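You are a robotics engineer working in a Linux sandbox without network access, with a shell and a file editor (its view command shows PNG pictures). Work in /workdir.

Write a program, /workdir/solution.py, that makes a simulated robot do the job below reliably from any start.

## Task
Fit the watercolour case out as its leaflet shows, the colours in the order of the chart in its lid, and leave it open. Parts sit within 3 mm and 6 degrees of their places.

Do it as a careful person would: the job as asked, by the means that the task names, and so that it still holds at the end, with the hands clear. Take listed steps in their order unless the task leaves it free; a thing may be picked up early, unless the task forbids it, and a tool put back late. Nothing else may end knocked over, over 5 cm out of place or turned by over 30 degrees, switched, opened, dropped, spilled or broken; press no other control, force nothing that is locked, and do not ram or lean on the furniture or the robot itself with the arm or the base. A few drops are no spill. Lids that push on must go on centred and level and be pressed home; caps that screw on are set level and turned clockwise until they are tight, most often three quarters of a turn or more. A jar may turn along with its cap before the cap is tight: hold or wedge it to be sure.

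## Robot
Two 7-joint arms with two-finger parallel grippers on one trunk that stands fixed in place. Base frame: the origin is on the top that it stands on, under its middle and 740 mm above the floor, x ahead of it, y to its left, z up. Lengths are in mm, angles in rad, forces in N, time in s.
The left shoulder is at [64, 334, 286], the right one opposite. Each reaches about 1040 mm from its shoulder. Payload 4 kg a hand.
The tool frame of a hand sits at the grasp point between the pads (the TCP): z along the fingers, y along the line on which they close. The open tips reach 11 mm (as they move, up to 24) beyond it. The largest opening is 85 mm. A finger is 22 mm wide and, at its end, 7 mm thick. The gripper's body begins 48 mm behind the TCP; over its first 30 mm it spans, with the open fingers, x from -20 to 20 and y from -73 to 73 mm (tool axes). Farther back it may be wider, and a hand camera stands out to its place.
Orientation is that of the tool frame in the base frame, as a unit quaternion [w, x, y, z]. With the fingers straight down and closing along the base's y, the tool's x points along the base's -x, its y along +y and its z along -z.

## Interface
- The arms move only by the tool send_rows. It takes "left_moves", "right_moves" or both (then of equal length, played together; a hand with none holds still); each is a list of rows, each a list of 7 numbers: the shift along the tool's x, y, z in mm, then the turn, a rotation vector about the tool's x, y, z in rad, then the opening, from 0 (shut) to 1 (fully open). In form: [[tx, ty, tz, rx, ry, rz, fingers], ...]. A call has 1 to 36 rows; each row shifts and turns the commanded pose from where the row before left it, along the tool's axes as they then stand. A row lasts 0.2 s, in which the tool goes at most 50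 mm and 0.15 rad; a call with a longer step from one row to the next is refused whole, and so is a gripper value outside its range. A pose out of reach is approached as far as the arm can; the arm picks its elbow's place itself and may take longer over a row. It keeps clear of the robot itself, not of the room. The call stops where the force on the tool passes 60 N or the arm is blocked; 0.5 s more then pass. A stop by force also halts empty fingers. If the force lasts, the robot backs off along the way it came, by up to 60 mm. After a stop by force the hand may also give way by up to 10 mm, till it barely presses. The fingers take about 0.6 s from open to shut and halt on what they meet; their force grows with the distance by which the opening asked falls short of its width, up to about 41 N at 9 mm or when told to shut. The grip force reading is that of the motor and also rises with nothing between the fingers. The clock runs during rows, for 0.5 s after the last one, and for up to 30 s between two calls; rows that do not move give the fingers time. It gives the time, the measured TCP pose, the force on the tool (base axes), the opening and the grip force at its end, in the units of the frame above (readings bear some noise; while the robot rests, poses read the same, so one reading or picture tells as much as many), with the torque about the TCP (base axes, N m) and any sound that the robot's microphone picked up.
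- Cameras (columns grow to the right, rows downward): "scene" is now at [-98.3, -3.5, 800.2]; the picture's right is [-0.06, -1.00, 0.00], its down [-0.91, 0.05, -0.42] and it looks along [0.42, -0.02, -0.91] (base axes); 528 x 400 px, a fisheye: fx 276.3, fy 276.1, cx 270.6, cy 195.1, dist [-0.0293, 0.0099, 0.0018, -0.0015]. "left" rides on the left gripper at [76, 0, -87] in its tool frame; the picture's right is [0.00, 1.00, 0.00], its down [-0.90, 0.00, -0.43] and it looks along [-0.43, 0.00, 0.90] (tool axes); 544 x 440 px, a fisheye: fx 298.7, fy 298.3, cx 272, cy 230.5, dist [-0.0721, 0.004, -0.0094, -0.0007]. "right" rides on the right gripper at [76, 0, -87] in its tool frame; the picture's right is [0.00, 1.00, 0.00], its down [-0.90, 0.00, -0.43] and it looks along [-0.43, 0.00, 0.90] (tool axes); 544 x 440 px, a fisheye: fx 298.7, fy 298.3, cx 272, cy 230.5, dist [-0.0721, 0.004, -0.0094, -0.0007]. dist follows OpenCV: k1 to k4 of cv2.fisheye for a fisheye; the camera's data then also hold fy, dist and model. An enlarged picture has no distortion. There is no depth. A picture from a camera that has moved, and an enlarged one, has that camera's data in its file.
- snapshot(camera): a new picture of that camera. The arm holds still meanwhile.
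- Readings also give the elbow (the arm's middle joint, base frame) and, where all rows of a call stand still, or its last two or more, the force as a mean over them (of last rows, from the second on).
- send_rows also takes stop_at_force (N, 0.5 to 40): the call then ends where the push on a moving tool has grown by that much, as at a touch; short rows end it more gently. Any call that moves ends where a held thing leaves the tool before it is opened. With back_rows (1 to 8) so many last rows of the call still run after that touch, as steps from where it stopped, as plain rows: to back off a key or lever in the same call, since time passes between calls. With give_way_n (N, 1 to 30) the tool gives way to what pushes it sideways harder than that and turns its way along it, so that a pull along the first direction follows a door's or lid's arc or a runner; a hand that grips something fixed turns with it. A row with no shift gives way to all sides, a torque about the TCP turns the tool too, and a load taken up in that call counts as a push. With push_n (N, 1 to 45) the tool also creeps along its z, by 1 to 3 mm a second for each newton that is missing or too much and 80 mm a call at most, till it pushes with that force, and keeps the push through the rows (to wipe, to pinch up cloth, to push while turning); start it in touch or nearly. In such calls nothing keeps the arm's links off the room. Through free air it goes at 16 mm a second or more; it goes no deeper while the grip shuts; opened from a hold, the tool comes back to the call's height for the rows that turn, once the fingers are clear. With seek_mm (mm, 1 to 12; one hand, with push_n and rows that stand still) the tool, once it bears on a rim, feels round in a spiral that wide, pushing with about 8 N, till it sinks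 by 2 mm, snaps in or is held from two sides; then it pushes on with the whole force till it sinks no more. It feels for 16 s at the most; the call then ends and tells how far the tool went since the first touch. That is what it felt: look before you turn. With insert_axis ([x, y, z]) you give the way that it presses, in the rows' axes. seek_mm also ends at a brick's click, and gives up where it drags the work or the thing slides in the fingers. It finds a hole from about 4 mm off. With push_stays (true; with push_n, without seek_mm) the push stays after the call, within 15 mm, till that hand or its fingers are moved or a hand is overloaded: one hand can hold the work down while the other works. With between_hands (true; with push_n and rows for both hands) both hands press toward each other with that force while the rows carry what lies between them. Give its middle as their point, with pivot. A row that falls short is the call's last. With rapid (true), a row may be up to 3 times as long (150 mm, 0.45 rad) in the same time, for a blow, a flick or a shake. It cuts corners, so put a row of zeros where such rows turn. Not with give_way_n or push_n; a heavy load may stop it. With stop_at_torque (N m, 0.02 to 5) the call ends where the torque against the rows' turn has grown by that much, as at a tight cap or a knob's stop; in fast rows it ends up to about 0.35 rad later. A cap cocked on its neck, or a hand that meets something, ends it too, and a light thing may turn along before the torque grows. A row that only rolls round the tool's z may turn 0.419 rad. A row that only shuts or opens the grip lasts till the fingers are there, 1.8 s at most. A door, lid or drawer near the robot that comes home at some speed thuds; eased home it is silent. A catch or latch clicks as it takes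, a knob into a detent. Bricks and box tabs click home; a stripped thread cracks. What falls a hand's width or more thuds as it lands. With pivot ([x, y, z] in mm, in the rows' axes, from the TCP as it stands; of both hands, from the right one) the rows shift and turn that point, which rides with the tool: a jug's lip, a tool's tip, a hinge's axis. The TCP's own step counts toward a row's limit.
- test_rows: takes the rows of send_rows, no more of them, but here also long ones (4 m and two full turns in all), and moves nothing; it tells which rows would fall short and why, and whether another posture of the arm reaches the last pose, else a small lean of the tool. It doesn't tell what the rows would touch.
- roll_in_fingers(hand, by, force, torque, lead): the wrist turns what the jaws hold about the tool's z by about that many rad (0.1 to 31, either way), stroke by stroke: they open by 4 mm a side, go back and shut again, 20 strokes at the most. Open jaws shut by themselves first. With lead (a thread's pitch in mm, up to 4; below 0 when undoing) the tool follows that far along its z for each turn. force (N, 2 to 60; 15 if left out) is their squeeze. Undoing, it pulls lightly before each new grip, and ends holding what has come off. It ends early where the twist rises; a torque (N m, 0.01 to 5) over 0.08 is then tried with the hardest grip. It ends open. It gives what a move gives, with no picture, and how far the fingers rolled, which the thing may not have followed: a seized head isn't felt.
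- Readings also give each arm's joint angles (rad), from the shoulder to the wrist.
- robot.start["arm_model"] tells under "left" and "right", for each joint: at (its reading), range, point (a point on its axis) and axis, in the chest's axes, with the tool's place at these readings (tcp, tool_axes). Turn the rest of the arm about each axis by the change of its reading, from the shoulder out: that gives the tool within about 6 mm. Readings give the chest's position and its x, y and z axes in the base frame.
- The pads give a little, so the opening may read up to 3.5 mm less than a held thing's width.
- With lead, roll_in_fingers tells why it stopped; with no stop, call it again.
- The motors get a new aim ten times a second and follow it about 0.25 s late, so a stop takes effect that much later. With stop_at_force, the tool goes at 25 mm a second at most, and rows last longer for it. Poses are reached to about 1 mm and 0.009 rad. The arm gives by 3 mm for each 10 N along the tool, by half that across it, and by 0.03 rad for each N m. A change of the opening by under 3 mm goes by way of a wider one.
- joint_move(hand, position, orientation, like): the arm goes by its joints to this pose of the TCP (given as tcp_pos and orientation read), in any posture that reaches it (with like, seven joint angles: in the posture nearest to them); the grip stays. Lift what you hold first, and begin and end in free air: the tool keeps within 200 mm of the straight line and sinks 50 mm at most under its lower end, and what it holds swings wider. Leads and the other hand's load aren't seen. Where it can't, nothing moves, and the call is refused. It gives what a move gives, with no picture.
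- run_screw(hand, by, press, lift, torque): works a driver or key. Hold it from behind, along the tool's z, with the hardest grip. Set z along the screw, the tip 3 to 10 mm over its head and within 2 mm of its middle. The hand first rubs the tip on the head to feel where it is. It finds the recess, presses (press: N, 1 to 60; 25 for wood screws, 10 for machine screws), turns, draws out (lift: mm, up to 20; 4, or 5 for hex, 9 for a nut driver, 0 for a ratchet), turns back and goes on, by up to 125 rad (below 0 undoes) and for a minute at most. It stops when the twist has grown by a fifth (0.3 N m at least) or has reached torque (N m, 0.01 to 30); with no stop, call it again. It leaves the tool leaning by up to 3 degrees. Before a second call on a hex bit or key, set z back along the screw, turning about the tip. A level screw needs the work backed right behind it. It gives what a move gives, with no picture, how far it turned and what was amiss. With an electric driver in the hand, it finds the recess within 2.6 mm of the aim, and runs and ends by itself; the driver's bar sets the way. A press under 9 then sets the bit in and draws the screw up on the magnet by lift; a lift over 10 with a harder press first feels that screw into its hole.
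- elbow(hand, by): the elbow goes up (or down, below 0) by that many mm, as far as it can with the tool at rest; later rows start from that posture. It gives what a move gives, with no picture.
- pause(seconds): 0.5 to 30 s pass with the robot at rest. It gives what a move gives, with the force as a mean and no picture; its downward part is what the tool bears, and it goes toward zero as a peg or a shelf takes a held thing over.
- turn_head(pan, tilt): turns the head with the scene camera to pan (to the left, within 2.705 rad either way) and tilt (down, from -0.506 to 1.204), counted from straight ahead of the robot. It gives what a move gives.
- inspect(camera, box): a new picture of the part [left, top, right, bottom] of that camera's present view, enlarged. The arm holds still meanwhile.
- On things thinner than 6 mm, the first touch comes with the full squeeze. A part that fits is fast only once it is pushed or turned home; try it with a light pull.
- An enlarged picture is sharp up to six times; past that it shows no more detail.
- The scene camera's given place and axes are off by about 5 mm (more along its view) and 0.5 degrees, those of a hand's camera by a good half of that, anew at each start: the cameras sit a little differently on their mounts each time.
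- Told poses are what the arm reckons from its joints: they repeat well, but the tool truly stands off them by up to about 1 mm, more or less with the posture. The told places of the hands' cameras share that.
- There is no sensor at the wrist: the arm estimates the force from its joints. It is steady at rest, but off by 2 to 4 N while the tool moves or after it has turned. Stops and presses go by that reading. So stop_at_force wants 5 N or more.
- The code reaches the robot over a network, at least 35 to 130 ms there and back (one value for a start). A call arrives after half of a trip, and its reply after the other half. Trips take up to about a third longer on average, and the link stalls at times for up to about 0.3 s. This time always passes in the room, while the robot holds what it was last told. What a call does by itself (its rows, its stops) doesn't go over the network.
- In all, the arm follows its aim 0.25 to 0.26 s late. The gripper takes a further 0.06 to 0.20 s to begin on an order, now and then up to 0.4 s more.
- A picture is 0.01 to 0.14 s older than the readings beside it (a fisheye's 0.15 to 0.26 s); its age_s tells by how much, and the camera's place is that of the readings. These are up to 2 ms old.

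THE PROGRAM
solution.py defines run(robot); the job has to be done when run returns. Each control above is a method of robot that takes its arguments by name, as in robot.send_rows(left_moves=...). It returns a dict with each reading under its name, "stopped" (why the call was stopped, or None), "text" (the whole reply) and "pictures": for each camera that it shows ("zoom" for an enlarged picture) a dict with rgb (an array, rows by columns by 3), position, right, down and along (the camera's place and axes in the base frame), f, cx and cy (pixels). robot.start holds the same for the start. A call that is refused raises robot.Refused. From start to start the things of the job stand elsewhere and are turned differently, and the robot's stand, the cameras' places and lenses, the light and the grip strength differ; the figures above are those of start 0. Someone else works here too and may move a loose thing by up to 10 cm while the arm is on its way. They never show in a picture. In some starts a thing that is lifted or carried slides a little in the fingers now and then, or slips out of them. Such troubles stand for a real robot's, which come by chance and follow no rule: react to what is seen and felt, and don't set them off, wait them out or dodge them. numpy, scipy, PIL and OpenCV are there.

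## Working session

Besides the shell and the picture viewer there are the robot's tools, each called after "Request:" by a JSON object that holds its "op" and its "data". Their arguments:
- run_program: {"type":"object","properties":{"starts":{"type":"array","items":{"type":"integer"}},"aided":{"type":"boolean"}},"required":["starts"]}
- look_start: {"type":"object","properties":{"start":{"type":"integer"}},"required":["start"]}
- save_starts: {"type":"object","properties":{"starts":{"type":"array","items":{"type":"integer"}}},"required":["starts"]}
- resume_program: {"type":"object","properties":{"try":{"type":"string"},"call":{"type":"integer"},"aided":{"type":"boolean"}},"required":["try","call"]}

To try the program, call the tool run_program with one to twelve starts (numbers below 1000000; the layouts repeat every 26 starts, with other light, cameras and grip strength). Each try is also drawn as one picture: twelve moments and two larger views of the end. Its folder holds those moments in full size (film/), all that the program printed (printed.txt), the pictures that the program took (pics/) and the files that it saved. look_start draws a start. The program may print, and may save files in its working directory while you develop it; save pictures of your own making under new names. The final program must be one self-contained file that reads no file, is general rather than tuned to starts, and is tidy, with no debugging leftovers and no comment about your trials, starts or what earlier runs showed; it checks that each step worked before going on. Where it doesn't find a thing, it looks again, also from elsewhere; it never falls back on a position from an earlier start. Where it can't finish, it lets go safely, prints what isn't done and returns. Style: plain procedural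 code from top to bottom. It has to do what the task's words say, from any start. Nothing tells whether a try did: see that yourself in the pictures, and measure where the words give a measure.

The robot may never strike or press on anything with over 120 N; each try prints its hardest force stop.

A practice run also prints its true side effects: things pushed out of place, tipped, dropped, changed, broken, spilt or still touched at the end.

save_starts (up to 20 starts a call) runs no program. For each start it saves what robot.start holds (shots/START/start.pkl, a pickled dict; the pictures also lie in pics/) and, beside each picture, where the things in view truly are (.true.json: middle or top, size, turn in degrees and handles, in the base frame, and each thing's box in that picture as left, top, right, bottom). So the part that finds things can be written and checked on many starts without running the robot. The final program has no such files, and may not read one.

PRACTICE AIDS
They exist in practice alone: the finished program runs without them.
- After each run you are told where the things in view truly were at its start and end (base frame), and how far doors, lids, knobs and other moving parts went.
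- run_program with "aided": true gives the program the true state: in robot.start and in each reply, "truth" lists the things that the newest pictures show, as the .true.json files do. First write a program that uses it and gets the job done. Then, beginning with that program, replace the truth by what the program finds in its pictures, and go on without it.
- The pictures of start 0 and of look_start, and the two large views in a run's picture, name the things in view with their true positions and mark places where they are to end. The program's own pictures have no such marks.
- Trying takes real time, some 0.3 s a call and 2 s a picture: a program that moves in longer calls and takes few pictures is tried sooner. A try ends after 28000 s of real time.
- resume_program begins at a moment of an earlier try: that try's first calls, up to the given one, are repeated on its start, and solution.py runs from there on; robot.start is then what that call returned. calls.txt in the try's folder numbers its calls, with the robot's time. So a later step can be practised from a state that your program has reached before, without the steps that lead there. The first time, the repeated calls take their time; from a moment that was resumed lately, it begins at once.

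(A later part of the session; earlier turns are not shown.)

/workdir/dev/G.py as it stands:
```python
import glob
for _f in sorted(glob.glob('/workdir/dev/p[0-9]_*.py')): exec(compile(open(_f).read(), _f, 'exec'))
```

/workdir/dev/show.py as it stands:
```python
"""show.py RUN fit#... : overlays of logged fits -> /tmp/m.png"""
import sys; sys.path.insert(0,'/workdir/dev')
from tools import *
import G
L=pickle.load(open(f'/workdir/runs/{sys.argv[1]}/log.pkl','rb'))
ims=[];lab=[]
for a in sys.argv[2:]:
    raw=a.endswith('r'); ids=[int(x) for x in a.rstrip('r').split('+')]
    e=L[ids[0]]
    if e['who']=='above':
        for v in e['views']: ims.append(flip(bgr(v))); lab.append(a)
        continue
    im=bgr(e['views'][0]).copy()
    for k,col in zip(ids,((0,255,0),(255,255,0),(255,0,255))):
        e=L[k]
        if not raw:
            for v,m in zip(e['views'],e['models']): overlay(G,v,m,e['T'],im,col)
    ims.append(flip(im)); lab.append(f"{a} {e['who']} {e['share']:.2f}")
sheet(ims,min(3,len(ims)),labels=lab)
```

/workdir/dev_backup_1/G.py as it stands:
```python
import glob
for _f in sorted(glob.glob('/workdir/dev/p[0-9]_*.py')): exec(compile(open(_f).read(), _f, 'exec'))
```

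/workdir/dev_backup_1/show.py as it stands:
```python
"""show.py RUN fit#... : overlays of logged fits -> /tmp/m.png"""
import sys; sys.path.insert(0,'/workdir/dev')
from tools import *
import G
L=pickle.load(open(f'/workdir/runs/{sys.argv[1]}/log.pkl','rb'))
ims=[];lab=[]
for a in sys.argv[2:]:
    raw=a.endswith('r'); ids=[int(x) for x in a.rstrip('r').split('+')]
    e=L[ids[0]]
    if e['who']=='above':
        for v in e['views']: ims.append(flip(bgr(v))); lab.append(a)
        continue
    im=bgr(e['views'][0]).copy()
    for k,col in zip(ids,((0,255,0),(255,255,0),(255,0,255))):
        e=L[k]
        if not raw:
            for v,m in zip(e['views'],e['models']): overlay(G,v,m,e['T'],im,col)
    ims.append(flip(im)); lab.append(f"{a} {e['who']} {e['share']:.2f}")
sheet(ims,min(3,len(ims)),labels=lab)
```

Request:
{"op": "run_program", "data": {"starts": [15,16,17,18,19,20,21,22,23,25,26,27]}}

```text
start 15: the program ran to its end; ended at 356 s after 274 calls; force stops 0; side effects: none; picture: runs/021_start15/film.png
truly, at the start (base frame, mm): pan rail middle [466.0, -425.0, 15.0], turned 90.0 degrees; pan rail middle [466.0, -235.0, 15.0], turned 90.0 degrees; watercolour block middle [391.0, -80.0, 17.0], turned 90.0 degrees; watercolour block middle [311.0, -500.0, 17.0], turned 96.0 degrees; watercolour block middle [311.0, -160.0, 17.0], turned 85.0 degrees; watercolour block middle [391.0, -580.0, 17.0], turned 88.0 degrees; watercolour block middle [311.0, -580.0, 17.0], turned 97.0 degrees; watercolour block middle [391.0, -160.0, 17.0], turned 86.0 degrees; watercolour block middle [391.0, -500.0, 17.0], turned 86.0 degrees; watercolour block middle [311.0, -80.0, 17.0], turned 97.0 degrees; mixing well middle [231.0, -160.0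, 18.0], turned 90.0 degrees; brass dipper middle [231.0, -80.0, 22.0], turned 90.0 degrees; travel brush middle [235.0, -545.0, 23.0], turned 90.0 degrees; empty paint tube middle [261.0, 98.0, 45.0], turned 90.0 degrees; brass nozzle middle [261.0, 158.0, 29.0], turned 90.0 degrees; watercolour case lid middle [204.0, -330.0, 89.0], turned to 105.0 degrees (shut 0.0, open 105.0)
truly, at the end (base frame, mm): pan rail middle [276.0, -356.0, 21.0], turned 90.0 degrees; pan rail middle [354.0, -357.0, 21.0], turned 90.0 degrees; watercolour block middle [275.0, -410.0, 27.0], turned 89.0 degrees; watercolour block middle [275.0, -374.0, 27.0], turned 90.0 degrees; watercolour block middle [275.0, -338.0, 27.0], turned 90.0 degrees; watercolour block middle [276.0, -303.0, 27.0], turned 90.0 degrees; watercolour block middle [353.0, -410.0, 27.0], turned 90.0 degrees; watercolour block middle [354.0, -375.0, 27.0], turned 90.0 degrees; watercolour block middle [354.0, -339.0, 27.0], turned 90.0 degrees; watercolour block middle [354.0, -303.0, 27.0], turned 90.0 degrees; mixing well middle [350.0, -248.0, 24.0], turned 89.0 degrees; brass dipper middle [279.0, -248.0, 28.0], turned 90.0 degrees; travel brush middle [315.0, -358.0, 32.0], turned 90.0 degrees; watercolour case lid middle [203.0, -327.0, 88.0], turned to 105.0 degrees (shut 0.0, open 105.0); watercolour case middle [315.0, -328.0, 22.0], turned 90.0 degrees; paint box board middle [351.0, -330.0, 13.0], turned 90.0 degrees
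truly, parts that move: watercolour case lid turns from 0 (shut) to 105 (open) degrees: 105 at the start, 105 to 105 on the way, 105 at the end
set_in failed colour 6 of the chart 200.3
Not done: []

start 16: the program ran to its end; ended at 371 s after 280 calls; force stops 0; side effects: none; picture: runs/021_start16/film.png
truly, at the start (base frame, mm): pan rail middle [466.0, -425.0, 15.0], turned 90.0 degrees; pan rail middle [466.0, -235.0, 15.0], turned 90.0 degrees; watercolour block middle [391.0, -80.0, 17.0], turned 90.0 degrees; watercolour block middle [311.0, -500.0, 17.0], turned 96.0 degrees; watercolour block middle [311.0, -160.0, 17.0], turned 85.0 degrees; watercolour block middle [391.0, -580.0, 17.0], turned 88.0 degrees; watercolour block middle [311.0, -580.0, 17.0], turned 97.0 degrees; watercolour block middle [391.0, -160.0, 17.0], turned 86.0 degrees; watercolour block middle [391.0, -500.0, 17.0], turned 86.0 degrees; watercolour block middle [311.0, -80.0, 17.0], turned 97.0 degrees; mixing well middle [231.0, -160.0, 18.0], turned 90.0 degrees; brass dipper middle [231.0, -80.0, 22.0], turned 90.0 degrees; travel brush middle [235.0, -545.0, 23.0], turned 90.0 degrees; paint box board middle [351.0, -330.0, 13.0], turned 90.0 degrees; watercolour case middle [316.0, -330.0, 22.0], turned 90.0 degrees; watercolour case lid middle [204.0, -330.0, 89.0], turned to 105.0 degrees (shut 0.0, open 105.0)
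truly, at the end (base frame, mm): pan rail middle [277.0, -357.0, 21.0], turned 90.0 degrees; pan rail middle [355.0, -357.0, 21.0], turned 90.0 degrees; watercolour block middle [277.0, -410.0, 27.0], turned 90.0 degrees; watercolour block middle [276.0, -375.0, 27.0], turned 90.0 degrees; watercolour block middle [276.0, -338.0, 27.0], turned 90.0 degrees; watercolour block middle [276.0, -303.0, 27.0], turned 90.0 degrees; watercolour block middle [355.0, -410.0, 27.0], turned 90.0 degrees; watercolour block middle [355.0, -375.0, 27.0], turned 90.0 degrees; watercolour block middle [355.0, -339.0, 27.0], turned 90.0 degrees; watercolour block middle [354.0, -303.0, 27.0], turned 90.0 degrees; mixing well middle [351.0, -247.0, 24.0], turned 90.0 degrees; brass dipper middle [279.0, -248.0, 28.0], turned 91.0 degrees; travel brush middle [316.0, -357.0, 32.0], turned 90.0 degrees; watercolour case lid middle [204.0, -328.0, 88.0], turned to 105.0 degrees (shut 0.0, open 105.0); watercolour case middle [316.0, -328.0, 22.0], turned 90.0 degrees; paint box board middle [351.0, -330.0, 13.0], turned 90.0 degrees
truly, parts that move: watercolour case lid turns from 0 (shut) to 105 (open) degrees: 105 at the start, 105 to 105 on the way, 105 at the end
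pick failed colour 6 of the chart 196.9
Not done: []

start 17: the program ran to its end; ended at 373 s after 284 calls; force stops 0; side effects: none; picture: runs/021_start17/film.png
truly, at the start (base frame, mm): pan rail middle [466.0, -425.0, 15.0], turned 90.0 degrees; pan rail middle [466.0, -235.0, 15.0], turned 90.0 degrees; watercolour block middle [391.0, -80.0, 17.0], turned 90.0 degrees; watercolour block middle [311.0, -500.0, 17.0], turned 96.0 degrees; watercolour block middle [311.0, -160.0, 17.0], turned 85.0 degrees; watercolour block middle [391.0, -580.0, 17.0], turned 88.0 degrees; watercolour block middle [311.0, -580.0, 17.0], turned 97.0 degrees; watercolour block middle [391.0, -160.0, 17.0], turned 86.0 degrees; watercolour block middle [391.0, -500.0, 17.0], turned 86.0 degrees; watercolour block middle [311.0, -80.0, 17.0], turned 97.0 degrees; mixing well middle [231.0, -160.0, 18.0], turned 90.0 degrees; brass dipper middle [231.0, -80.0, 22.0], turned 90.0 degrees; travel brush middle [235.0, -545.0, 23.0], turned 90.0 degrees; watercolour case lid middle [204.0, -330.0, 89.0], turned to 105.0 degrees (shut 0.0, open 105.0); paint box board middle [351.0, -330.0, 13.0], turned 90.0 degrees; watercolour case middle [316.0, -330.0, 22.0], turned 90.0 degrees
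truly, at the end (base frame, mm): pan rail middle [274.0, -361.0, 21.0], turned 90.0 degrees; pan rail middle [352.0, -361.0, 21.0], turned 90.0 degrees; watercolour block middle [273.0, -414.0, 27.0], turned 90.0 degrees; watercolour block middle [273.0, -379.0, 27.0], turned 90.0 degrees; watercolour block middle [273.0, -342.0, 27.0], turned 90.0 degrees; watercolour block middle [273.0, -306.0, 27.0], turned 90.0 degrees; watercolour block middle [351.0, -415.0, 27.0], turned 89.0 degrees; watercolour block middle [352.0, -379.0, 27.0], turned 89.0 degrees; watercolour block middle [352.0, -343.0, 27.0], turned 91.0 degrees; watercolour block middle [352.0, -307.0, 27.0], turned 90.0 degrees; mixing well middle [349.0, -252.0, 24.0], turned 89.0 degrees; brass dipper middle [277.0, -252.0, 28.0], turned 90.0 degrees; travel brush middle [313.0, -362.0, 32.0], turned 90.0 degrees; watercolour case lid middle [201.0, -332.0, 88.0], turned to 105.0 degrees (shut 0.0, open 105.0); watercolour case middle [313.0, -332.0, 22.0], turned 90.0 degrees; paint box board middle [351.0, -330.0, 13.0], turned 90.0 degrees
truly, parts that move: watercolour case lid turns from 0 (shut) to 105 (open) degrees: 105 at the start, 105 to 105 on the way, 105 at the end
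pick failed the rail by the hinge 24.0
Not done: []

start 18: the program ran to its end; ended at 363 s after 268 calls; force stops 0; side effects: none; picture: runs/021_start18/film.png
truly, at the start (base frame, mm): pan rail middle [466.0, -425.0, 15.0], turned 90.0 degrees; pan rail middle [466.0, -235.0, 15.0], turned 90.0 degrees; watercolour block middle [391.0, -80.0, 17.0], turned 90.0 degrees; watercolour block middle [311.0, -500.0, 17.0], turned 96.0 degrees; watercolour block middle [311.0, -160.0, 17.0], turned 85.0 degrees; watercolour block middle [391.0, -580.0, 17.0], turned 88.0 degrees; watercolour block middle [311.0, -580.0, 17.0], turned 97.0 degrees; watercolour block middle [391.0, -160.0, 17.0], turned 86.0 degrees; watercolour block middle [391.0, -500.0, 17.0], turned 86.0 degrees; watercolour block middle [311.0, -80.0, 17.0], turned 97.0 degrees; mixing well middle [231.0, -160.0, 18.0], turned 90.0 degrees; brass dipper middle [231.0, -80.0, 22.0], turned 90.0 degrees; travel brush middle [235.0, -545.0, 23.0], turned 90.0 degrees; painting t-shirt middle [362.0, -774.0, 38.0], its own corners (two of the hem, then the upper outer ends) [[370.0, -854.0, 6.0], [358.0, -782.0, 5.0], [460.0, -725.0, 5.0], [286.0, -829.0, 5.0]], the middle of its top edge [386.0, -687.0, 12.0], 20% lying open; paint box board middle [351.0, -330.0, 13.0], turned 90.0 degrees; empty paint tube middle [261.0, 98.0, 45.0], turned 90.0 degrees
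truly, at the end (base frame, mm): pan rail middle [279.0, -358.0, 21.0], turned 90.0 degrees; pan rail middle [357.0, -359.0, 21.0], turned 90.0 degrees; watercolour block middle [279.0, -412.0, 27.0], turned 90.0 degrees; watercolour block middle [278.0, -376.0, 27.0], turned 90.0 degrees; watercolour block middle [278.0, -340.0, 27.0], turned 90.0 degrees; watercolour block middle [278.0, -304.0, 27.0], turned 90.0 degrees; watercolour block middle [356.0, -413.0, 27.0], turned 89.0 degrees; watercolour block middle [357.0, -377.0, 27.0], turned 90.0 degrees; watercolour block middle [357.0, -341.0, 27.0], turned 89.0 degrees; watercolour block middle [357.0, -305.0, 27.0], turned 90.0 degrees; mixing well middle [354.0, -250.0, 24.0], turned 90.0 degrees; brass dipper middle [281.0, -250.0, 28.0], turned 90.0 degrees; travel brush middle [317.0, -359.0, 32.0], turned 90.0 degrees; watercolour case lid middle [206.0, -329.0, 88.0], turned to 105.0 degrees (shut 0.0, open 105.0); watercolour case middle [318.0, -330.0, 22.0], turned 90.0 degrees; paint box board middle [351.0, -330.0, 13.0], turned 90.0 degrees
truly, parts that move: watercolour case lid turns from 0 (shut) to 105 (open) degrees: 105 at the start, 105 to 105 on the way, 105 at the end
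Not done: []

start 19: the program ran to its end; ended at 321 s after 243 calls; force stops 0; side effects: none; picture: runs/021_start19/film.png
truly, at the start (base frame, mm): pan rail middle [466.0, -375.0, 15.0], turned 90.0 degrees; pan rail middle [466.0, -185.0, 15.0], turned 90.0 degrees; watercolour block middle [391.0, -30.0, 17.0], turned 90.0 degrees; watercolour block middle [311.0, -450.0, 17.0], turned 96.0 degrees; watercolour block middle [311.0, -110.0, 17.0], turned 85.0 degrees; watercolour block middle [391.0, -530.0, 17.0], turned 88.0 degrees; watercolour block middle [311.0, -530.0, 17.0], turned 97.0 degrees; watercolour block middle [391.0, -110.0, 17.0], turned 86.0 degrees; watercolour block middle [391.0, -450.0, 17.0], turned 86.0 degrees; watercolour block middle [311.0, -30.0, 17.0], turned 97.0 degrees; mixing well middle [231.0, -110.0, 18.0], turned 90.0 degrees; brass dipper middle [231.0, -30.0, 22.0], turned 90.0 degrees; travel brush middle [235.0, -495.0, 23.0], turned 90.0 degrees; painting t-shirt middle [362.0, -724.0, 38.0], its own corners (two of the hem, then the upper outer ends) [[370.0, -804.0, 6.0], [358.0, -732.0, 5.0], [460.0, -675.0, 5.0], [286.0, -779.0, 5.0]], the middle of its top edge [386.0, -637.0, 12.0], 20% lying open; basket middle [371.0, -728.0, 35.0], turned 0.0 degrees; paint box board middle [351.0, -280.0, 13.0], turned 90.0 degrees
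truly, at the end (base frame, mm): pan rail middle [355.0, -308.0, 21.0], turned 90.0 degrees; pan rail middle [277.0, -309.0, 21.0], turned 90.0 degrees; watercolour block middle [276.0, -362.0, 27.0], turned 90.0 degrees; watercolour block middle [277.0, -327.0, 27.0], turned 91.0 degrees; watercolour block middle [277.0, -290.0, 27.0], turned 90.0 degrees; watercolour block middle [277.0, -254.0, 27.0], turned 90.0 degrees; watercolour block middle [355.0, -362.0, 27.0], turned 90.0 degrees; watercolour block middle [355.0, -326.0, 27.0], turned 89.0 degrees; watercolour block middle [356.0, -290.0, 27.0], turned 90.0 degrees; watercolour block middle [355.0, -254.0, 27.0], turned 90.0 degrees; mixing well middle [351.0, -199.0, 24.0], turned 90.0 degrees; brass dipper middle [280.0, -199.0, 28.0], turned 90.0 degrees; travel brush middle [316.0, -309.0, 32.0], turned 90.0 degrees; watercolour case lid middle [204.0, -280.0, 88.0], turned to 105.0 degrees (shut 0.0, open 105.0); watercolour case middle [316.0, -280.0, 22.0], turned 90.0 degrees; paint box board middle [351.0, -280.0, 13.0], turned 90.0 degrees
truly, parts that move: watercolour case lid turns from 0 (shut) to 105 (open) degrees: 105 at the start, 105 to 105 on the way, 105 at the end
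Not done: []

start 20: the program ran to its end; ended at 338 s after 256 calls; force stops 0; side effects: none; picture: runs/021_start20/film.png
truly, at the start (base frame, mm): pan rail middle [466.0, -425.0, 15.0], turned 90.0 degrees; pan rail middle [466.0, -235.0, 15.0], turned 90.0 degrees; watercolour block middle [391.0, -80.0, 17.0], turned 90.0 degrees; watercolour block middle [311.0, -500.0, 17.0], turned 96.0 degrees; watercolour block middle [311.0, -160.0, 17.0], turned 85.0 degrees; watercolour block middle [391.0, -580.0, 17.0], turned 88.0 degrees; watercolour block middle [311.0, -580.0, 17.0], turned 97.0 degrees; watercolour block middle [391.0, -160.0, 17.0], turned 86.0 degrees; watercolour block middle [391.0, -500.0, 17.0], turned 86.0 degrees; watercolour block middle [311.0, -80.0, 17.0], turned 97.0 degrees; mixing well middle [231.0, -160.0, 18.0], turned 90.0 degrees; brass dipper middle [231.0, -80.0, 22.0], turned 90.0 degrees; travel brush middle [236.0, -545.0, 23.0], turned 90.0 degrees; watercolour case lid middle [204.0, -330.0, 89.0], turned to 105.0 degrees (shut 0.0, open 105.0); paint box board middle [351.0, -330.0, 13.0], turned 90.0 degrees; watercolour case middle [316.0, -330.0, 22.0], turned 90.0 degrees
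truly, at the end (base frame, mm): pan rail middle [277.0, -357.0, 21.0], turned 90.0 degrees; pan rail middle [353.0, -357.0, 21.0], turned 90.0 degrees; watercolour block middle [277.0, -411.0, 27.0], turned 90.0 degrees; watercolour block middle [277.0, -375.0, 27.0], turned 90.0 degrees; watercolour block middle [277.0, -339.0, 27.0], turned 90.0 degrees; watercolour block middle [278.0, -302.0, 27.0], turned 90.0 degrees; watercolour block middle [353.0, -411.0, 27.0], turned 90.0 degrees; watercolour block middle [354.0, -375.0, 27.0], turned 90.0 degrees; watercolour block middle [353.0, -339.0, 27.0], turned 91.0 degrees; watercolour block middle [352.0, -303.0, 27.0], turned 90.0 degrees; mixing well middle [231.0, -160.0, 18.0], turned 90.0 degrees; brass dipper middle [278.0, -248.0, 32.0], turned 90.0 degrees; travel brush middle [236.0, -545.0, 23.0], turned 90.0 degrees; watercolour case lid middle [203.0, -328.0, 88.0], turned to 105.0 degrees (shut 0.0, open 105.0); watercolour case middle [315.0, -328.0, 22.0], turned 90.0 degrees; paint box board middle [351.0, -330.0, 13.0], turned 90.0 degrees
truly, parts that move: watercolour case lid turns from 0 (shut) to 105 (open) degrees: 105 at the start, 105 to 105 on the way, 105 at the end
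check failed the dipper 272.4
pick failed the dipper 288.2
pick failed the dipper 304.1
pick failed the dipper 319.8
pick failed the dipper 335.5
Not done: ['the dipper', 'the well', 'the brush']

start 21: the program ran to its end; ended at 484 s after 345 calls; force stops 0; side effects: none; picture: runs/021_start21/film.png
truly, at the start (base frame, mm): pan rail middle [466.0, -425.0, 15.0], turned 90.0 degrees; pan rail middle [466.0, -235.0, 15.0], turned 90.0 degrees; watercolour block middle [391.0, -80.0, 17.0], turned 90.0 degrees; watercolour block middle [311.0, -500.0, 17.0], turned 96.0 degrees; watercolour block middle [311.0, -160.0, 17.0], turned 85.0 degrees; watercolour block middle [391.0, -580.0, 17.0], turned 88.0 degrees; watercolour block middle [311.0, -580.0, 17.0], turned 97.0 degrees; watercolour block middle [391.0, -160.0, 17.0], turned 86.0 degrees; watercolour block middle [391.0, -500.0, 17.0], turned 86.0 degrees; watercolour block middle [311.0, -80.0, 17.0], turned 97.0 degrees; mixing well middle [231.0, -160.0, 18.0], turned 90.0 degrees; brass dipper middle [231.0, -80.0, 22.0], turned 90.0 degrees; travel brush middle [236.0, -545.0, 23.0], turned 90.0 degrees; painting t-shirt middle [362.0, -774.0, 38.0], its own corners (two of the hem, then the upper outer ends) [[370.0, -854.0, 6.0], [359.0, -782.0, 5.0], [460.0, -725.0, 5.0], [286.0, -829.0, 5.0]], the middle of its top edge [386.0, -686.0, 12.0], 20% lying open; basket middle [371.0, -778.0, 35.0], turned 0.0 degrees; empty paint tube middle [261.0, 98.0, 45.0], turned 90.0 degrees
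truly, at the end (base frame, mm): pan rail middle [355.0, -353.0, 21.0], turned 90.0 degrees; pan rail middle [278.0, -354.0, 21.0], turned 90.0 degrees; watercolour block middle [278.0, -407.0, 27.0], turned 90.0 degrees; watercolour block middle [279.0, -371.0, 27.0], turned 90.0 degrees; watercolour block middle [279.0, -335.0, 27.0], turned 90.0 degrees; watercolour block middle [278.0, -300.0, 27.0], turned 90.0 degrees; watercolour block middle [355.0, -407.0, 27.0], turned 91.0 degrees; watercolour block middle [356.0, -371.0, 27.0], turned 91.0 degrees; watercolour block middle [355.0, -335.0, 27.0], turned 91.0 degrees; watercolour block middle [355.0, -299.0, 27.0], turned 90.0 degrees; mixing well middle [231.0, -160.0, 18.0], turned 90.0 degrees; brass dipper middle [279.0, -245.0, 31.0], turned 91.0 degrees; travel brush middle [236.0, -545.0, 23.0], turned 90.0 degrees; watercolour case lid middle [204.0, -326.0, 88.0], turned to 105.0 degrees (shut 0.0, open 105.0); watercolour case middle [316.0, -325.0, 22.0], turned 90.0 degrees; paint box board middle [351.0, -330.0, 13.0], turned 90.0 degrees
truly, parts that move: watercolour case lid turns from 0 (shut) to 105 (open) degrees: 105 at the start, 105 to 105 on the way, 105 at the end
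set_in failed the rail by the hinge 56.5
set_in failed the rail by the hinge 129.1
check failed the dipper 418.1
pick failed the dipper 433.7
pick failed the dipper 449.7
pick failed the dipper 465.6
pick failed the dipper 481.1
Not done: ['the dipper', 'the well', 'the brush']

start 22: the program ran to its end; ended at 342 s after 259 calls; force stops 0; side effects: none; picture: runs/021_start22/film.png
truly, at the start (base frame, mm): pan rail middle [466.0, -425.0, 15.0], turned 90.0 degrees; pan rail middle [466.0, -235.0, 15.0], turned 90.0 degrees; watercolour block middle [391.0, -80.0, 17.0], turned 90.0 degrees; watercolour block middle [311.0, -500.0, 17.0], turned 96.0 degrees; watercolour block middle [311.0, -160.0, 17.0], turned 85.0 degrees; watercolour block middle [391.0, -580.0, 17.0], turned 88.0 degrees; watercolour block middle [311.0, -580.0, 17.0], turned 97.0 degrees; watercolour block middle [391.0, -160.0, 17.0], turned 86.0 degrees; watercolour block middle [391.0, -500.0, 17.0], turned 86.0 degrees; watercolour block middle [311.0, -80.0, 17.0], turned 97.0 degrees; mixing well middle [231.0, -160.0, 18.0], turned 90.0 degrees; brass dipper middle [231.0, -80.0, 22.0], turned 90.0 degrees; travel brush middle [236.0, -545.0, 23.0], turned 90.0 degrees; painting t-shirt middle [362.0, -774.0, 38.0], its own corners (two of the hem, then the upper outer ends) [[370.0, -854.0, 6.0], [359.0, -782.0, 5.0], [460.0, -725.0, 5.0], [286.0, -829.0, 5.0]], the middle of its top edge [386.0, -686.0, 12.0], 20% lying open; basket middle [371.0, -778.0, 35.0], turned 0.0 degrees; paint box board middle [351.0, -330.0, 13.0], turned 90.0 degrees
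truly, at the end (base frame, mm): pan rail middle [278.0, -359.0, 21.0], turned 90.0 degrees; pan rail middle [356.0, -359.0, 21.0], turned 90.0 degrees; watercolour block middle [277.0, -413.0, 27.0], turned 90.0 degrees; watercolour block middle [277.0, -377.0, 27.0], turned 90.0 degrees; watercolour block middle [277.0, -341.0, 27.0], turned 90.0 degrees; watercolour block middle [277.0, -305.0, 27.0], turned 90.0 degrees; watercolour block middle [356.0, -412.0, 27.0], turned 90.0 degrees; watercolour block middle [356.0, -376.0, 27.0], turned 90.0 degrees; watercolour block middle [356.0, -340.0, 27.0], turned 90.0 degrees; watercolour block middle [356.0, -304.0, 27.0], turned 90.0 degrees; mixing well middle [352.0, -249.0, 24.0], turned 90.0 degrees; brass dipper middle [280.0, -250.0, 28.0], turned 90.0 degrees; travel brush middle [317.0, -359.0, 32.0], turned 90.0 degrees; watercolour case lid middle [205.0, -330.0, 88.0], turned to 105.0 degrees (shut 0.0, open 105.0); watercolour case middle [317.0, -330.0, 22.0], turned 90.0 degrees; paint box board middle [351.0, -330.0, 13.0], turned 90.0 degrees
truly, parts that move: watercolour case lid turns from 0 (shut) to 105 (open) degrees: 105 at the start, 105 to 105 on the way, 105 at the end
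Not done: []

start 23: the program ran to its end; ended at 330 s after 242 calls; force stops 0; side effects: none; picture: runs/021_start23/film.png
truly, at the start (base frame, mm): pan rail middle [466.0, -425.0, 15.0], turned 90.0 degrees; pan rail middle [466.0, -235.0, 15.0], turned 90.0 degrees; watercolour block middle [391.0, -80.0, 17.0], turned 90.0 degrees; watercolour block middle [311.0, -500.0, 17.0], turned 96.0 degrees; watercolour block middle [311.0, -160.0, 17.0], turned 85.0 degrees; watercolour block middle [391.0, -580.0, 17.0], turned 88.0 degrees; watercolour block middle [311.0, -580.0, 17.0], turned 97.0 degrees; watercolour block middle [391.0, -160.0, 17.0], turned 86.0 degrees; watercolour block middle [391.0, -500.0, 17.0], turned 86.0 degrees; watercolour block middle [311.0, -80.0, 17.0], turned 97.0 degrees; mixing well middle [231.0, -160.0, 18.0], turned 90.0 degrees; brass dipper middle [231.0, -80.0, 22.0], turned 90.0 degrees; travel brush middle [236.0, -545.0, 23.0], turned 90.0 degrees; painting t-shirt middle [362.0, -774.0, 38.0], its own corners (two of the hem, then the upper outer ends) [[370.0, -854.0, 6.0], [359.0, -782.0, 5.0], [460.0, -725.0, 5.0], [286.0, -829.0, 5.0]], the middle of its top edge [386.0, -686.0, 12.0], 20% lying open; basket middle [371.0, -778.0, 35.0], turned 0.0 degrees; paint box board middle [351.0, -330.0, 13.0], turned 90.0 degrees
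truly, at the end (base frame, mm): pan rail middle [278.0, -358.0, 21.0], turned 90.0 degrees; pan rail middle [356.0, -358.0, 21.0], turned 90.0 degrees; watercolour block middle [277.0, -412.0, 27.0], turned 90.0 degrees; watercolour block middle [277.0, -377.0, 27.0], turned 90.0 degrees; watercolour block middle [277.0, -340.0, 27.0], turned 89.0 degrees; watercolour block middle [277.0, -304.0, 27.0], turned 90.0 degrees; watercolour block middle [355.0, -412.0, 27.0], turned 89.0 degrees; watercolour block middle [356.0, -376.0, 27.0], turned 90.0 degrees; watercolour block middle [356.0, -341.0, 27.0], turned 90.0 degrees; watercolour block middle [355.0, -304.0, 27.0], turned 90.0 degrees; mixing well middle [352.0, -250.0, 24.0], turned 90.0 degrees; brass dipper middle [281.0, -249.0, 28.0], turned 90.0 degrees; travel brush middle [316.0, -358.0, 32.0], turned 90.0 degrees; watercolour case lid middle [205.0, -329.0, 88.0], turned to 105.0 degrees (shut 0.0, open 105.0); watercolour case middle [317.0, -330.0, 22.0], turned 90.0 degrees; paint box board middle [351.0, -330.0, 13.0], turned 90.0 degrees
truly, parts that move: watercolour case lid turns from 0 (shut) to 105 (open) degrees: 105 at the start, 105 to 105 on the way, 105 at the end
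Not done: []

start 25: the program ran to its end; ended at 361 s after 263 calls; force stops 0; side effects: none; picture: runs/021_start25/film.png
truly, at the start (base frame, mm): pan rail middle [466.0, -375.0, 15.0], turned 90.0 degrees; pan rail middle [466.0, -185.0, 15.0], turned 90.0 degrees; watercolour block middle [391.0, -30.0, 17.0], turned 90.0 degrees; watercolour block middle [311.0, -450.0, 17.0], turned 96.0 degrees; watercolour block middle [311.0, -110.0, 17.0], turned 85.0 degrees; watercolour block middle [391.0, -530.0, 17.0], turned 88.0 degrees; watercolour block middle [311.0, -530.0, 17.0], turned 97.0 degrees; watercolour block middle [391.0, -110.0, 17.0], turned 86.0 degrees; watercolour block middle [391.0, -450.0, 17.0], turned 86.0 degrees; watercolour block middle [311.0, -30.0, 17.0], turned 97.0 degrees; mixing well middle [231.0, -110.0, 18.0], turned 90.0 degrees; brass dipper middle [231.0, -30.0, 22.0], turned 90.0 degrees; travel brush middle [236.0, -495.0, 23.0], turned 90.0 degrees; painting t-shirt middle [362.0, -724.0, 38.0], its own corners (two of the hem, then the upper outer ends) [[370.0, -804.0, 6.0], [359.0, -732.0, 5.0], [460.0, -675.0, 5.0], [286.0, -779.0, 5.0]], the middle of its top edge [386.0, -636.0, 12.0], 20% lying open; watercolour case lid middle [204.0, -280.0, 89.0], turned to 105.0 degrees (shut 0.0, open 105.0); basket middle [371.0, -728.0, 35.0], turned 0.0 degrees
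truly, at the end (base frame, mm): pan rail middle [274.0, -310.0, 21.0], turned 90.0 degrees; pan rail middle [352.0, -309.0, 21.0], turned 90.0 degrees; watercolour block middle [274.0, -364.0, 27.0], turned 89.0 degrees; watercolour block middle [274.0, -328.0, 27.0], turned 92.0 degrees; watercolour block middle [273.0, -292.0, 27.0], turned 90.0 degrees; watercolour block middle [273.0, -256.0, 27.0], turned 91.0 degrees; watercolour block middle [352.0, -363.0, 27.0], turned 90.0 degrees; watercolour block middle [352.0, -328.0, 27.0], turned 89.0 degrees; watercolour block middle [352.0, -291.0, 27.0], turned 91.0 degrees; watercolour block middle [352.0, -255.0, 27.0], turned 90.0 degrees; mixing well middle [348.0, -200.0, 24.0], turned 91.0 degrees; brass dipper middle [276.0, -200.0, 28.0], turned 92.0 degrees; travel brush middle [313.0, -309.0, 32.0], turned 90.0 degrees; watercolour case lid middle [201.0, -281.0, 88.0], turned to 105.0 degrees (shut 0.0, open 105.0); watercolour case middle [313.0, -280.0, 22.0], turned 90.0 degrees; paint box board middle [351.0, -280.0, 13.0], turned 90.0 degrees
truly, parts that move: watercolour case lid turns from 0 (shut) to 105 (open) degrees: 105 at the start, 105 to 105 on the way, 105 at the end
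Not done: []

start 26: the program ran to its end; ended at 350 s after 259 calls; force stops 0; side effects: none; picture: runs/021_start26/film.png
truly, at the start (base frame, mm): pan rail middle [466.0, -425.0, 15.0], turned 90.0 degrees; pan rail middle [466.0, -235.0, 15.0], turned 90.0 degrees; watercolour block middle [391.0, -80.0, 17.0], turned 90.0 degrees; watercolour block middle [311.0, -500.0, 17.0], turned 96.0 degrees; watercolour block middle [311.0, -160.0, 17.0], turned 85.0 degrees; watercolour block middle [391.0, -580.0, 17.0], turned 88.0 degrees; watercolour block middle [311.0, -580.0, 17.0], turned 97.0 degrees; watercolour block middle [391.0, -160.0, 17.0], turned 86.0 degrees; watercolour block middle [391.0, -500.0, 17.0], turned 86.0 degrees; watercolour block middle [311.0, -80.0, 17.0], turned 97.0 degrees; mixing well middle [231.0, -160.0, 18.0], turned 90.0 degrees; brass dipper middle [231.0, -80.0, 22.0], turned 90.0 degrees; travel brush middle [235.0, -545.0, 23.0], turned 90.0 degrees; empty paint tube middle [261.0, 98.0, 45.0], turned 90.0 degrees; brass nozzle middle [261.0, 158.0, 29.0], turned 90.0 degrees; painting t-shirt middle [362.0, -774.0, 38.0], its own corners (two of the hem, then the upper outer ends) [[370.0, -854.0, 6.0], [358.0, -782.0, 5.0], [460.0, -725.0, 5.0], [286.0, -829.0, 5.0]], the middle of its top edge [386.0, -687.0, 12.0], 20% lying open
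truly, at the end (base frame, mm): pan rail middle [278.0, -359.0, 21.0], turned 90.0 degrees; pan rail middle [356.0, -359.0, 21.0], turned 90.0 degrees; watercolour block middle [278.0, -413.0, 27.0], turned 90.0 degrees; watercolour block middle [277.0, -377.0, 27.0], turned 90.0 degrees; watercolour block middle [277.0, -341.0, 27.0], turned 90.0 degrees; watercolour block middle [277.0, -305.0, 27.0], turned 90.0 degrees; watercolour block middle [355.0, -414.0, 27.0], turned 90.0 degrees; watercolour block middle [356.0, -377.0, 27.0], turned 89.0 degrees; watercolour block middle [356.0, -341.0, 27.0], turned 90.0 degrees; watercolour block middle [355.0, -305.0, 27.0], turned 90.0 degrees; mixing well middle [352.0, -250.0, 24.0], turned 90.0 degrees; brass dipper middle [281.0, -250.0, 28.0], turned 100.0 degrees; travel brush middle [317.0, -360.0, 32.0], turned 90.0 degrees; watercolour case lid middle [205.0, -330.0, 88.0], turned to 105.0 degrees (shut 0.0, open 105.0); watercolour case middle [317.0, -330.0, 22.0], turned 90.0 degrees; paint box board middle [351.0, -330.0, 13.0], turned 90.0 degrees
truly, parts that move: watercolour case lid turns from 0 (shut) to 105 (open) degrees: 105 at the start, 105 to 105 on the way, 105 at the end
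pick failed the dipper 260.9
Not done: []

start 27: the program ran to its end; ended at 338 s after 265 calls; force stops 0; side effects: none; picture: runs/021_start27/film.png
truly, at the start (base frame, mm): pan rail middle [466.0, -425.0, 15.0], turned 90.0 degrees; pan rail middle [466.0, -235.0, 15.0], turned 90.0 degrees; watercolour block middle [391.0, -80.0, 17.0], turned 90.0 degrees; watercolour block middle [311.0, -500.0, 17.0], turned 96.0 degrees; watercolour block middle [311.0, -160.0, 17.0], turned 85.0 degrees; watercolour block middle [391.0, -580.0, 17.0], turned 88.0 degrees; watercolour block middle [311.0, -580.0, 17.0], turned 97.0 degrees; watercolour block middle [391.0, -160.0, 17.0], turned 86.0 degrees; watercolour block middle [391.0, -500.0, 17.0], turned 86.0 degrees; watercolour block middle [311.0, -80.0, 17.0], turned 97.0 degrees; mixing well middle [231.0, -160.0, 18.0], turned 90.0 degrees; brass dipper middle [231.0, -80.0, 22.0], turned 90.0 degrees; travel brush middle [235.0, -545.0, 23.0], turned 90.0 degrees; watercolour case lid middle [204.0, -330.0, 89.0], turned to 105.0 degrees (shut 0.0, open 105.0); painting t-shirt middle [362.0, -774.0, 38.0], its own corners (two of the hem, then the upper outer ends) [[370.0, -854.0, 6.0], [358.0, -782.0, 5.0], [460.0, -725.0, 5.0], [286.0, -829.0, 5.0]], the middle of its top edge [386.0, -687.0, 12.0], 20% lying open; empty paint tube middle [261.0, 98.0, 45.0], turned 90.0 degrees
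truly, at the end (base frame, mm): pan rail middle [277.0, -359.0, 21.0], turned 90.0 degrees; pan rail middle [355.0, -360.0, 21.0], turned 90.0 degrees; watercolour block middle [277.0, -413.0, 27.0], turned 90.0 degrees; watercolour block middle [277.0, -377.0, 27.0], turned 90.0 degrees; watercolour block middle [277.0, -340.0, 27.0], turned 90.0 degrees; watercolour block middle [277.0, -304.0, 27.0], turned 90.0 degrees; watercolour block middle [355.0, -413.0, 27.0], turned 90.0 degrees; watercolour block middle [356.0, -377.0, 27.0], turned 90.0 degrees; watercolour block middle [356.0, -341.0, 27.0], turned 90.0 degrees; watercolour block middle [356.0, -306.0, 27.0], turned 90.0 degrees; mixing well middle [352.0, -250.0, 24.0], turned 90.0 degrees; brass dipper middle [280.0, -250.0, 28.0], turned 90.0 degrees; travel brush middle [316.0, -359.0, 32.0], turned 90.0 degrees; watercolour case lid middle [205.0, -330.0, 88.0], turned to 105.0 degrees (shut 0.0, open 105.0); watercolour case middle [317.0, -330.0, 22.0], turned 90.0 degrees; paint box board middle [351.0, -330.0, 13.0], turned 90.0 degrees
truly, parts that move: watercolour case lid turns from 0 (shut) to 105 (open) degrees: 105 at the start, 105 to 105 on the way, 105 at the end
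Not done: []
```

```bash
cd /workdir/dev; python3 stats.py 021 | cut -c1-330 | head -12; echo; grep -A32 "the dipper grip" ../runs/021_start20/trace.txt | head -30 | cut -c1-165; echo;  grep -A32 "the dipper grip" ../runs/021_start21/trace.txt | head -26 | cut -c1-165
```

```text
021_start15 feel the rail by the hinge [-2.6, 2.7, -6.6]; feel the front rail [0.9, 0.3, -6.5]; HELD colour 2 of the chart #22 [-0.56  0.16  1.84 -0.03  1.1   0.11]; survey
021_start16 feel the front rail [-2.0, 2.8, -5.9]; survey
021_start17 survey; feel the rail by the hinge [-2.6, -0.6, -6.8]; feel the front rail [-3.5, -1.9, -6.8]; HELD colour 6 of the chart #53 [-0.83 -0.59  2.82 -0.11 -0.53 -0.08]
021_start18 feel the rail by the hinge [0.9, 1.1, 0.0]
021_start19 HELD colour 8 of the chart #64 [-0.72  0.25  3.05  0.02 -0.45 -0.08]
021_start20 feel the rail by the hinge [-1.4, 2.6, -5.2]; survey; survey; survey; survey
021_start21 feel the rail by the hinge [-1.1, 1.1, -0.3]; survey; feel the rail by the hinge [0.3, -2.2, 0.0]; survey; HELD colour 6 of the chart #66 [ 0.    0.12  1.79  0.    1.24 -0.16]; survey; survey; survey; survey; survey
021_start22 
021_start23 
021_start25 feel the front rail [-4.9, -0.8, -6.2]; HELD colour 1 of the chart #15 [-0.41 -0.38  1.84 -0.1   0.62  0.34]; feel the dipper [0.6, 0.8, -5.3]
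021_start26 survey
021_start27 HELD colour 2 of the chart #22 [-0.54 -0.04  3.3  -0.09  1.66 -0.24]; HELD colour 7 of the chart #57 [-0.46 -0.11  2.92 -0.05  0.71 -0.22]

the dipper grip yaw 0 lean 0.07
   fit#70 sight_part share 0.82 d [-2.94 -0.9  -0.96 -0.    0.15 -0.  ]
  part [229.66 -80.09  34.04  -0.     0.15]
   settle [ 0.42 -0.04  0.36] 0.0019 F [1.  0.5 0.9]
   move lower t 256.5 stopped None guard tcp [231.5 -80.1  45.4] F [0.4 0.1 0.9] w 48.0 []
   lowered to 45.2 short by 0.2
   move pick t 257.7 stopped None  tcp [231.5 -80.   45.5] F [ 0.2  0.2 -0.1] w 40.1 []
   fit#71 sight_held share 0.77 d [ 0.33 -0.08  0.18  0.32  1.22  0.  ]
   fit#72 sight_place share 0.84 d [-0.36 -0.11 -0.   -0.07 -0.02 -0.06]
  place [ 277.48 -248.23   40.31   -0.25    0.  ]
   move lower t 265.1 stopped None guard tcp [ 278.4 -247.8   60.3] F [-0.1 -0.6 -0.9] w 40.1 []
   lowered to 60.6 short by -0.3
   settle [-0.31  0.33 -0.09] 0.0005 F [-0.9 -0.5 -0.8]
   move lower t 270.1 stopped stopped in row 8 (right hand): the force on the tool changed by as muc guard tcp [ 277.5 -248.3   54.4] F [-1.9  0.   3. ] w 40.1 []
   lowered to 49.6 short by 4.8
   move let_go t 271.0 stopped None  tcp [ 279.3 -248.2   54.2] F [0.4 0.5 0.6] w 45.1 []
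  set_in True
   fit#73 sight_place share 0.83 d [ 0.06 -0.09  0.    0.03 -0.05 -0.12]
  place [ 277.69 -248.25   40.31   -0.37    0.  ]
   fit#74 sits_in_place share 0.45 d [-4.92 -0.28  0.27  0.06 -2.19 -0.  ]
  sits False
   fit#76 case_in share 0.77 d [-0.11  0.1  -0.17 -0.01  0.02  0.4 ]
SURVEY 0 [ 314.11 -327.53   21.31   -0.26    0.  ] [[272, -245, 35], [231, -160, 27], [234, -544, 23]]
the dipper grip yaw 0 lean 0.07
   fit#77 sight_part share 0.38 d [-3.11 -2.43  0.19 -0.02 -0.04  0.  ]
  part None
   fit#79 case_in share 0.80 d [ 0.26  0.69 -0.32 -0.02 -0.04 -0.09]
SURVEY 1 [ 314.9  -327.16   21.31   -0.09    0.  ] [[270, -249, 35], None, [235, -543, 23]]
the dipper grip yaw 0 lean 0.07
   fit#80 sight_part share 0.41 d [-0.26 -1.44  1.1  -0.01  0.01 -0.  ]

the dipper grip yaw 0 lean 0.07
   fit#88 sight_part share 0.89 d [-2.05  0.57 -1.05  0.02  0.12 -0.  ]
  part [230.26 -79.86  33.95  -0.     0.12]
   settle [0.67 0.19 0.07] -0.0019 F [-0.3  0.5  0.8]
   move lower t 405.0 stopped None guard tcp [231.5 -80.3  45.1] F [0.1 0.6 2.1] w 48.5 []
   lowered to 45.1 short by 0.0
   move pick t 406.0 stopped None  tcp [231.5 -80.3  45.2] F [0.3 0.9 2.3] w 39.9 []
   fit#89 sight_held share 0.92 d [-0.28 -0.33 -0.08 -0.07  0.57  0.  ]
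   fit#90 sight_place share 0.77 d [ 0.16 -0.31  0.   -0.22  0.05  0.05]
  place [ 278.78 -245.07   40.49    0.49    0.  ]
   move lower t 413.4 stopped None guard tcp [ 279.7 -245.4   61. ] F [-1.1 -0.3  1. ] w 39.9 []
   lowered to 60.8 short by 0.2
   settle [ 0.24  0.32 -0.16] -0.0006 F [-1.1 -0.3  1. ]
   move lower t 415.6 stopped stopped in row 8 (right hand): the force on the tool changed by as muc guard tcp [ 278.4 -245.3   54. ] F [-1.8  1.1  1.4] w 39.9 []
   lowered to 49.8 short by 4.2
   move let_go t 416.8 stopped None  tcp [ 280.3 -244.5   54. ] F [-0.5  0.5 -0.7] w 44.9 []
  set_in True
   fit#91 sight_place share 0.77 d [-0.22 -0.18  0.   -0.15 -0.02 -0.22]
  place [ 278.86 -245.06   40.26    0.27    0.  ]
   fit#92 sits_in_place share 0.54 d [-4.2  -0.44  1.06  0.75 -2.38  0.  ]
  sits False
   fit#94 case_in share 0.80 d [-0.4   0.44 -0.14 -0.09 -0.09  0.32]
SURVEY 0 [ 316.08 -324.62   21.26    0.32    0.  ] [[272, -242, 35], [231, -161, 27], [235, -544, 23]]
the dipper grip yaw 0 lean 0.07
   fit#95 sight_part share 0.44 d [-2.33 -2.31  0.02 -0.01 -0.02 -0.  ]
  part None
```

```bash
cd /workdir/dev; sed -n 5,62p ../runs/021_start21/trace.txt | cut -c1-150 | sed 's/stopped in row . (right hand): the force on the tool changed by as muc/TOUCH/' 
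```

```text
the rail by the hinge grip yaw 0 lean 0.07
   fit#4 sight_part share 0.87 d [ 2.78  0.73 -0.16 -0.02 -0.15  0.1 ]
  part [ 466.21 -235.51   19.84    0.1     0.15]
   settle [-0.16 -0.11 -0.2 ] 0.0002 F [-3.8 -0.6 -0.9]
   move lower t 26.4 stopped None guard tcp [ 467.1 -235.    26.1] F [1.  0.  0.2] w 85.1 []
   lowered to 26.2 short by -0.1
   move pick t 27.3 stopped None  tcp [ 467.3 -235.2   26.2] F [ 0.8  0.3 -1.3] w 81.2 []
   fit#5 sight_held share 0.81 d [ 0.23  0.32 -0.33 -0.04 -0.05  0.1 ]
   fit#6 sight_place share 0.98 d [-0.24 -0.78 -0.06 -0.02 -0.02 -0.01]
  place [ 277.53 -359.43   25.5     0.05    0.  ]
   move lower t 34.3 stopped None guard tcp [ 277.9 -359.7   41.1] F [-1.6  0.5  1.5] w 81.2 []
   lowered to 41.2 short by -0.1
   settle [-0.3   0.1   0.28] 0.0007 F [-3.9  0.9  1.4]
   move lower t 38.2 stopped TOUCH guard tcp [ 279.8 -359.8   36.7] F [-0.2  0.2  0.8
   lowered to 30.2 short by 6.5
   move feel_in t 55.4 stopped None guard tcp [ 278.5 -358.3   36.5] F [ 0.7 -0.8 10. ] w 81.2 []
   FEEL ["right joints allow a turn about the tool's z of: [4.363, -4.538]", 'the right tool went since the first touch: [-1.1, 1.1, -0.3]']
   move rise t 56.5 stopped stopped in row 3 (right hand): the held thing left the tool; the comma  tcp [ 281.2 -357.6   50. ] F [0.2 2.3 0.7] w 69.6 
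  set_in False
   fit#8 case_in share 0.82 d [-0.19 -0.95 -0.2  -0.06  0.28  0.35]
SURVEY 0 [ 316.19 -324.38   21.5     0.35    0.  ] [[464, -425, 20], [279, -356, 20], [391, -80, 24], [311, -499, 24], [311, -160, 24], [390, -580, 24
the rail by the hinge grip yaw 0 lean 0.07
   fit#9 sight_part share 0.87 d [ 1.49  0.1  -0.12 -0.   -0.09  0.41]
  part [ 465.93 -424.92   19.88    0.04    0.09]
   settle [ 0.1  -0.04  0.15] -0.0029 F [1.3 1.5 0.8]
   move lower t 78.8 stopped None guard tcp [ 466.8 -424.3   26.6] F [-1.2 -0.2  0.8] w 85.1 []
   lowered to 26.2 short by 0.4
   move pick t 80.0 stopped None  tcp [ 467.  -424.3   27. ] F [-1.7 -0.1  1.1] w 81.2 []
   fit#10 sight_held share 0.78 d [ 0.29  0.63 -0.3   0.   -0.08 -0.04]
   fit#11 sight_place share 0.92 d [-0.36 -0.63  0.27 -0.   -0.   -0.04]
  place [ 277.49 -354.22   25.77    0.31    0.  ]
   move lower t 86.7 stopped TOUCH guard tcp [ 278.3 -354.8   44.3] F [-0.9 -1.2  1.8
   lowered to 42.2 short by 2.1
   fit#12 sight_held share 0.78 d [-0.05  0.04  0.07 -0.04  0.24  0.02]
   fit#13 sight_place share 0.93 d [ 0.25  0.02  0.01 -0.   -0.01  0.08]
  place [ 277.78 -354.25   25.77    0.39    0.  ]
   move lower t 90.8 stopped TOUCH guard tcp [ 278.8 -354.2   44.2] F [-1.3  0.6  1.7
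   lowered to 42.1 short by 2.1
   fit#14 sight_held share 0.76 d [-0.04 -0.07  0.03  0.05  0.15 -0.05]
   fit#15 sight_place share 0.93 d [-0.    0.04 -0.11  0.   -0.    0.  ]
  place [ 277.79 -354.21   25.66    0.4     0.  ]
   move lower t 94.9 stopped TOUCH guard tcp [ 278.5 -354.5   44.1] F [0.2 0.6 1.7] w
   lowered to 42.0 short by 2.1
   fit#16 sight_held share 0.76 d [ 0.08  0.08 -0.04 -0.17 -0.56  0.04]
   fit#17 sight_place share 0.92 d [-0.04 -0.25  0.13 -0.   -0.   -0.02]
  place [ 277.74 -354.44   25.78    0.38    0.  ]
   move lower t 99.1 stopped TOUCH guard tcp [ 278.  -354.4   43.9] F [0.6 0.3 1.5] w
   lowered to 42.1 short by 1.8
   settle [-0.16  0.32 -1.96] -0.0026 F [0.6 0.3 1.1]
   move lower t 102.5 stopped TOUCH guard tcp [ 278.8 -354.8   44.1] F [-0.2 -0.1  0.
   lowered to 31.1 short by 13.0
   move feel_in t 119.6 stopped None guard tcp [ 279.2 -356.8   43.9] F [ 4.  -1.6  5.1] w 81.2 []
   FEEL ["right joints allow a turn about the tool's z of: [4.538, -4.538]", 'the right tool went since the first touch: [0.3, -2.2, 0.0]']
   move lower t 126.6 stopped stopped in row 15 (right hand): the force on the tool changed by as mu guard tcp [ 467.2 -424.5   26.9] F [-0.6 -0.5  1.
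   lowered to 24.2 short by 2.7
   move let_go t 127.6 stopped None  tcp [ 467.2 -424.5   26.9] F [-0.7 -0.5  0.6] w 85.1 []
  set_in False
   fit#19 case_in share 0.84 d [ 0.72  0.19 -0.33 -0.02  0.25  0.94]
```

```bash
cd /workdir/dev; f(){ grep -A$3 "$2 grip" ../runs/$1/trace.txt | head -$3 | sed 's/stopped in row .* (right hand): the force on the tool changed by as mu./TOUCH/' | cut -c1-190; echo; }; f 021_start15 "colour 6 of the chart" 15;  f 021_start16 "colour 6 of the chart" 9; f 021_start26 "the dipper" 9; f 021_start17 "hinge" 9; python3 show.py 021_start21 10r 11+10 7 ; grep -n "fit#" ../runs/021_start21/trace.txt | sed -n 5,9p | cut -c1-60
```

```text
colour 6 of the chart grip yaw 85 lean -0.0
   fit#49 sight_part share 0.90 d [ 0.32 -0.49  0.43 -0.   -0.06  1.49]
  part [ 391.37 -159.96   24.43   86.14    0.06]
   settle [-0.3   0.14  0.28] 0.0053 F [1.2 2.2 0.7]
   move lower t 195.5 stopped None guard tcp [ 391.  -160.    40.5] F [ 0.2  0.4 -1.2] w 49.6 []
   lowered to 40.0 short by 0.5
   move pick t 196.7 stopped None  tcp [ 391.1 -160.    40.7] F [ 0.7  0.3 -0.3] w 40.0 []
   move travel t 200.3 stopped stopped in row 8 (right hand): the held thing left the tool; the comma  tcp [ 355.8 -349.5   79.2] F [ 1.8 -0.2  0.8] w 29.5 []
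  set_in False
   fit#51 case_in share 0.74 d [-0.75 -0.03 -0.49 -0.05  0.04  0.31]
SURVEY 0 [ 315.37 -327.86   22.32   -0.36    0.  ] [[386, -192, 24], [392, -499, 24], [312, -80, 24], [232, -81, 35], [233, -162, 27], [237, -546, 23]]
colour 6 of the chart grip yaw 85 lean -0.0
   fit#52 sight_part share 0.90 d [ 1.3   1.77  0.11 -0.   -0.04  1.65]
  part [ 384.83 -190.81   24.11   86.3     0.04]
   settle [ 0.46  0.14 -0.24] -0.0017 F [1.9 1.3 0.7]

colour 6 of the chart grip yaw 85 lean -0.0
   fit#49 sight_part share 0.03 d [ 1.92  5.29 -0.24 -0.    0.   -4.34]
  part None
   fit#51 case_in share 0.88 d [-1.16 -0.62 -0.55 -0.05 -0.03  0.43]
SURVEY 0 [ 316.02 -327.41   22.36    0.43    0.  ] [[483, -199, 24], [392, -498, 24], [312, -79, 24], [233, -79, 35], [230, -159, 27], [235, -544, 23]]
colour 6 of the chart grip yaw 91 lean -0.0
   fit#52 sight_part share 0.94 d [ 0.72  0.69  0.15 -0.   -0.01 -1.76]
  part [ 482.52 -198.5    24.15   89.4     0.01]
   settle [ 0.72  0.76 -0.4 ] 0.0036 F [ 0.6  0.6 -0.6]

the dipper grip yaw 0 lean 0.07
   fit#70 sight_part share 0.08 d [-6.45  1.49  0.2  -0.    0.    0.  ]
  part None
   fit#72 case_in share 0.82 d [-0.45  0.33  0.49  0.03 -0.08  0.07]
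SURVEY 0 [ 316.42 -330.01   22.28    0.07    0.  ] [[290, -113, 35], [231, -161, 27], [234, -545, 23]]
the dipper grip yaw 0 lean 0.07
   fit#73 sight_part share 0.91 d [-0.97  0.67 -0.74  0.02  0.09  0.  ]
  part [ 288.62 -112.44   34.26    0.      0.09]
   settle [-0.16 -0.3  -0.02] -0.0022 F [ 1.4 -0.5  1.7]

the rail by the hinge grip yaw 0 lean 0.07
   fit#4 sight_part share 0.40 d [10.52 -7.91 -0.14 -0.1   0.1   0.76]
  part None
   fit#6 case_in share 0.89 d [-0.74 -0.43 -1.01 -0.06 -0.11 -0.04]
SURVEY 0 [ 315.4  -330.98   20.92   -0.04    0.  ] [[464, -426, 20], [477, -208, 20], [392, -81, 24], [312, -501, 24], [311, -163, 24], [392, -580, 24], [312, -580, 24], [390, -163, 24], [39
the rail by the hinge grip yaw 0 lean 0.07
   fit#7 sight_part share 0.88 d [ 1.38  0.17 -0.28 -0.03 -0.19  0.19]
  part [ 465.84 -425.46   19.72   -0.18    0.19]
   settle [-0.43  0.18 -0.91] -0.0007 F [-2.9 -2.2 -1.9]

12:   fit#5 sight_held share 0.81 d [ 0.23  0.32 -0.33 -0.04
13:   fit#6 sight_place share 0.98 d [-0.24 -0.78 -0.06 -0.0
24:   fit#8 case_in share 0.82 d [-0.19 -0.95 -0.2  -0.06  0
27:   fit#9 sight_part share 0.87 d [ 1.49  0.1  -0.12 -0.  
33:   fit#10 sight_held share 0.78 d [ 0.29  0.63 -0.3   0. 
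```

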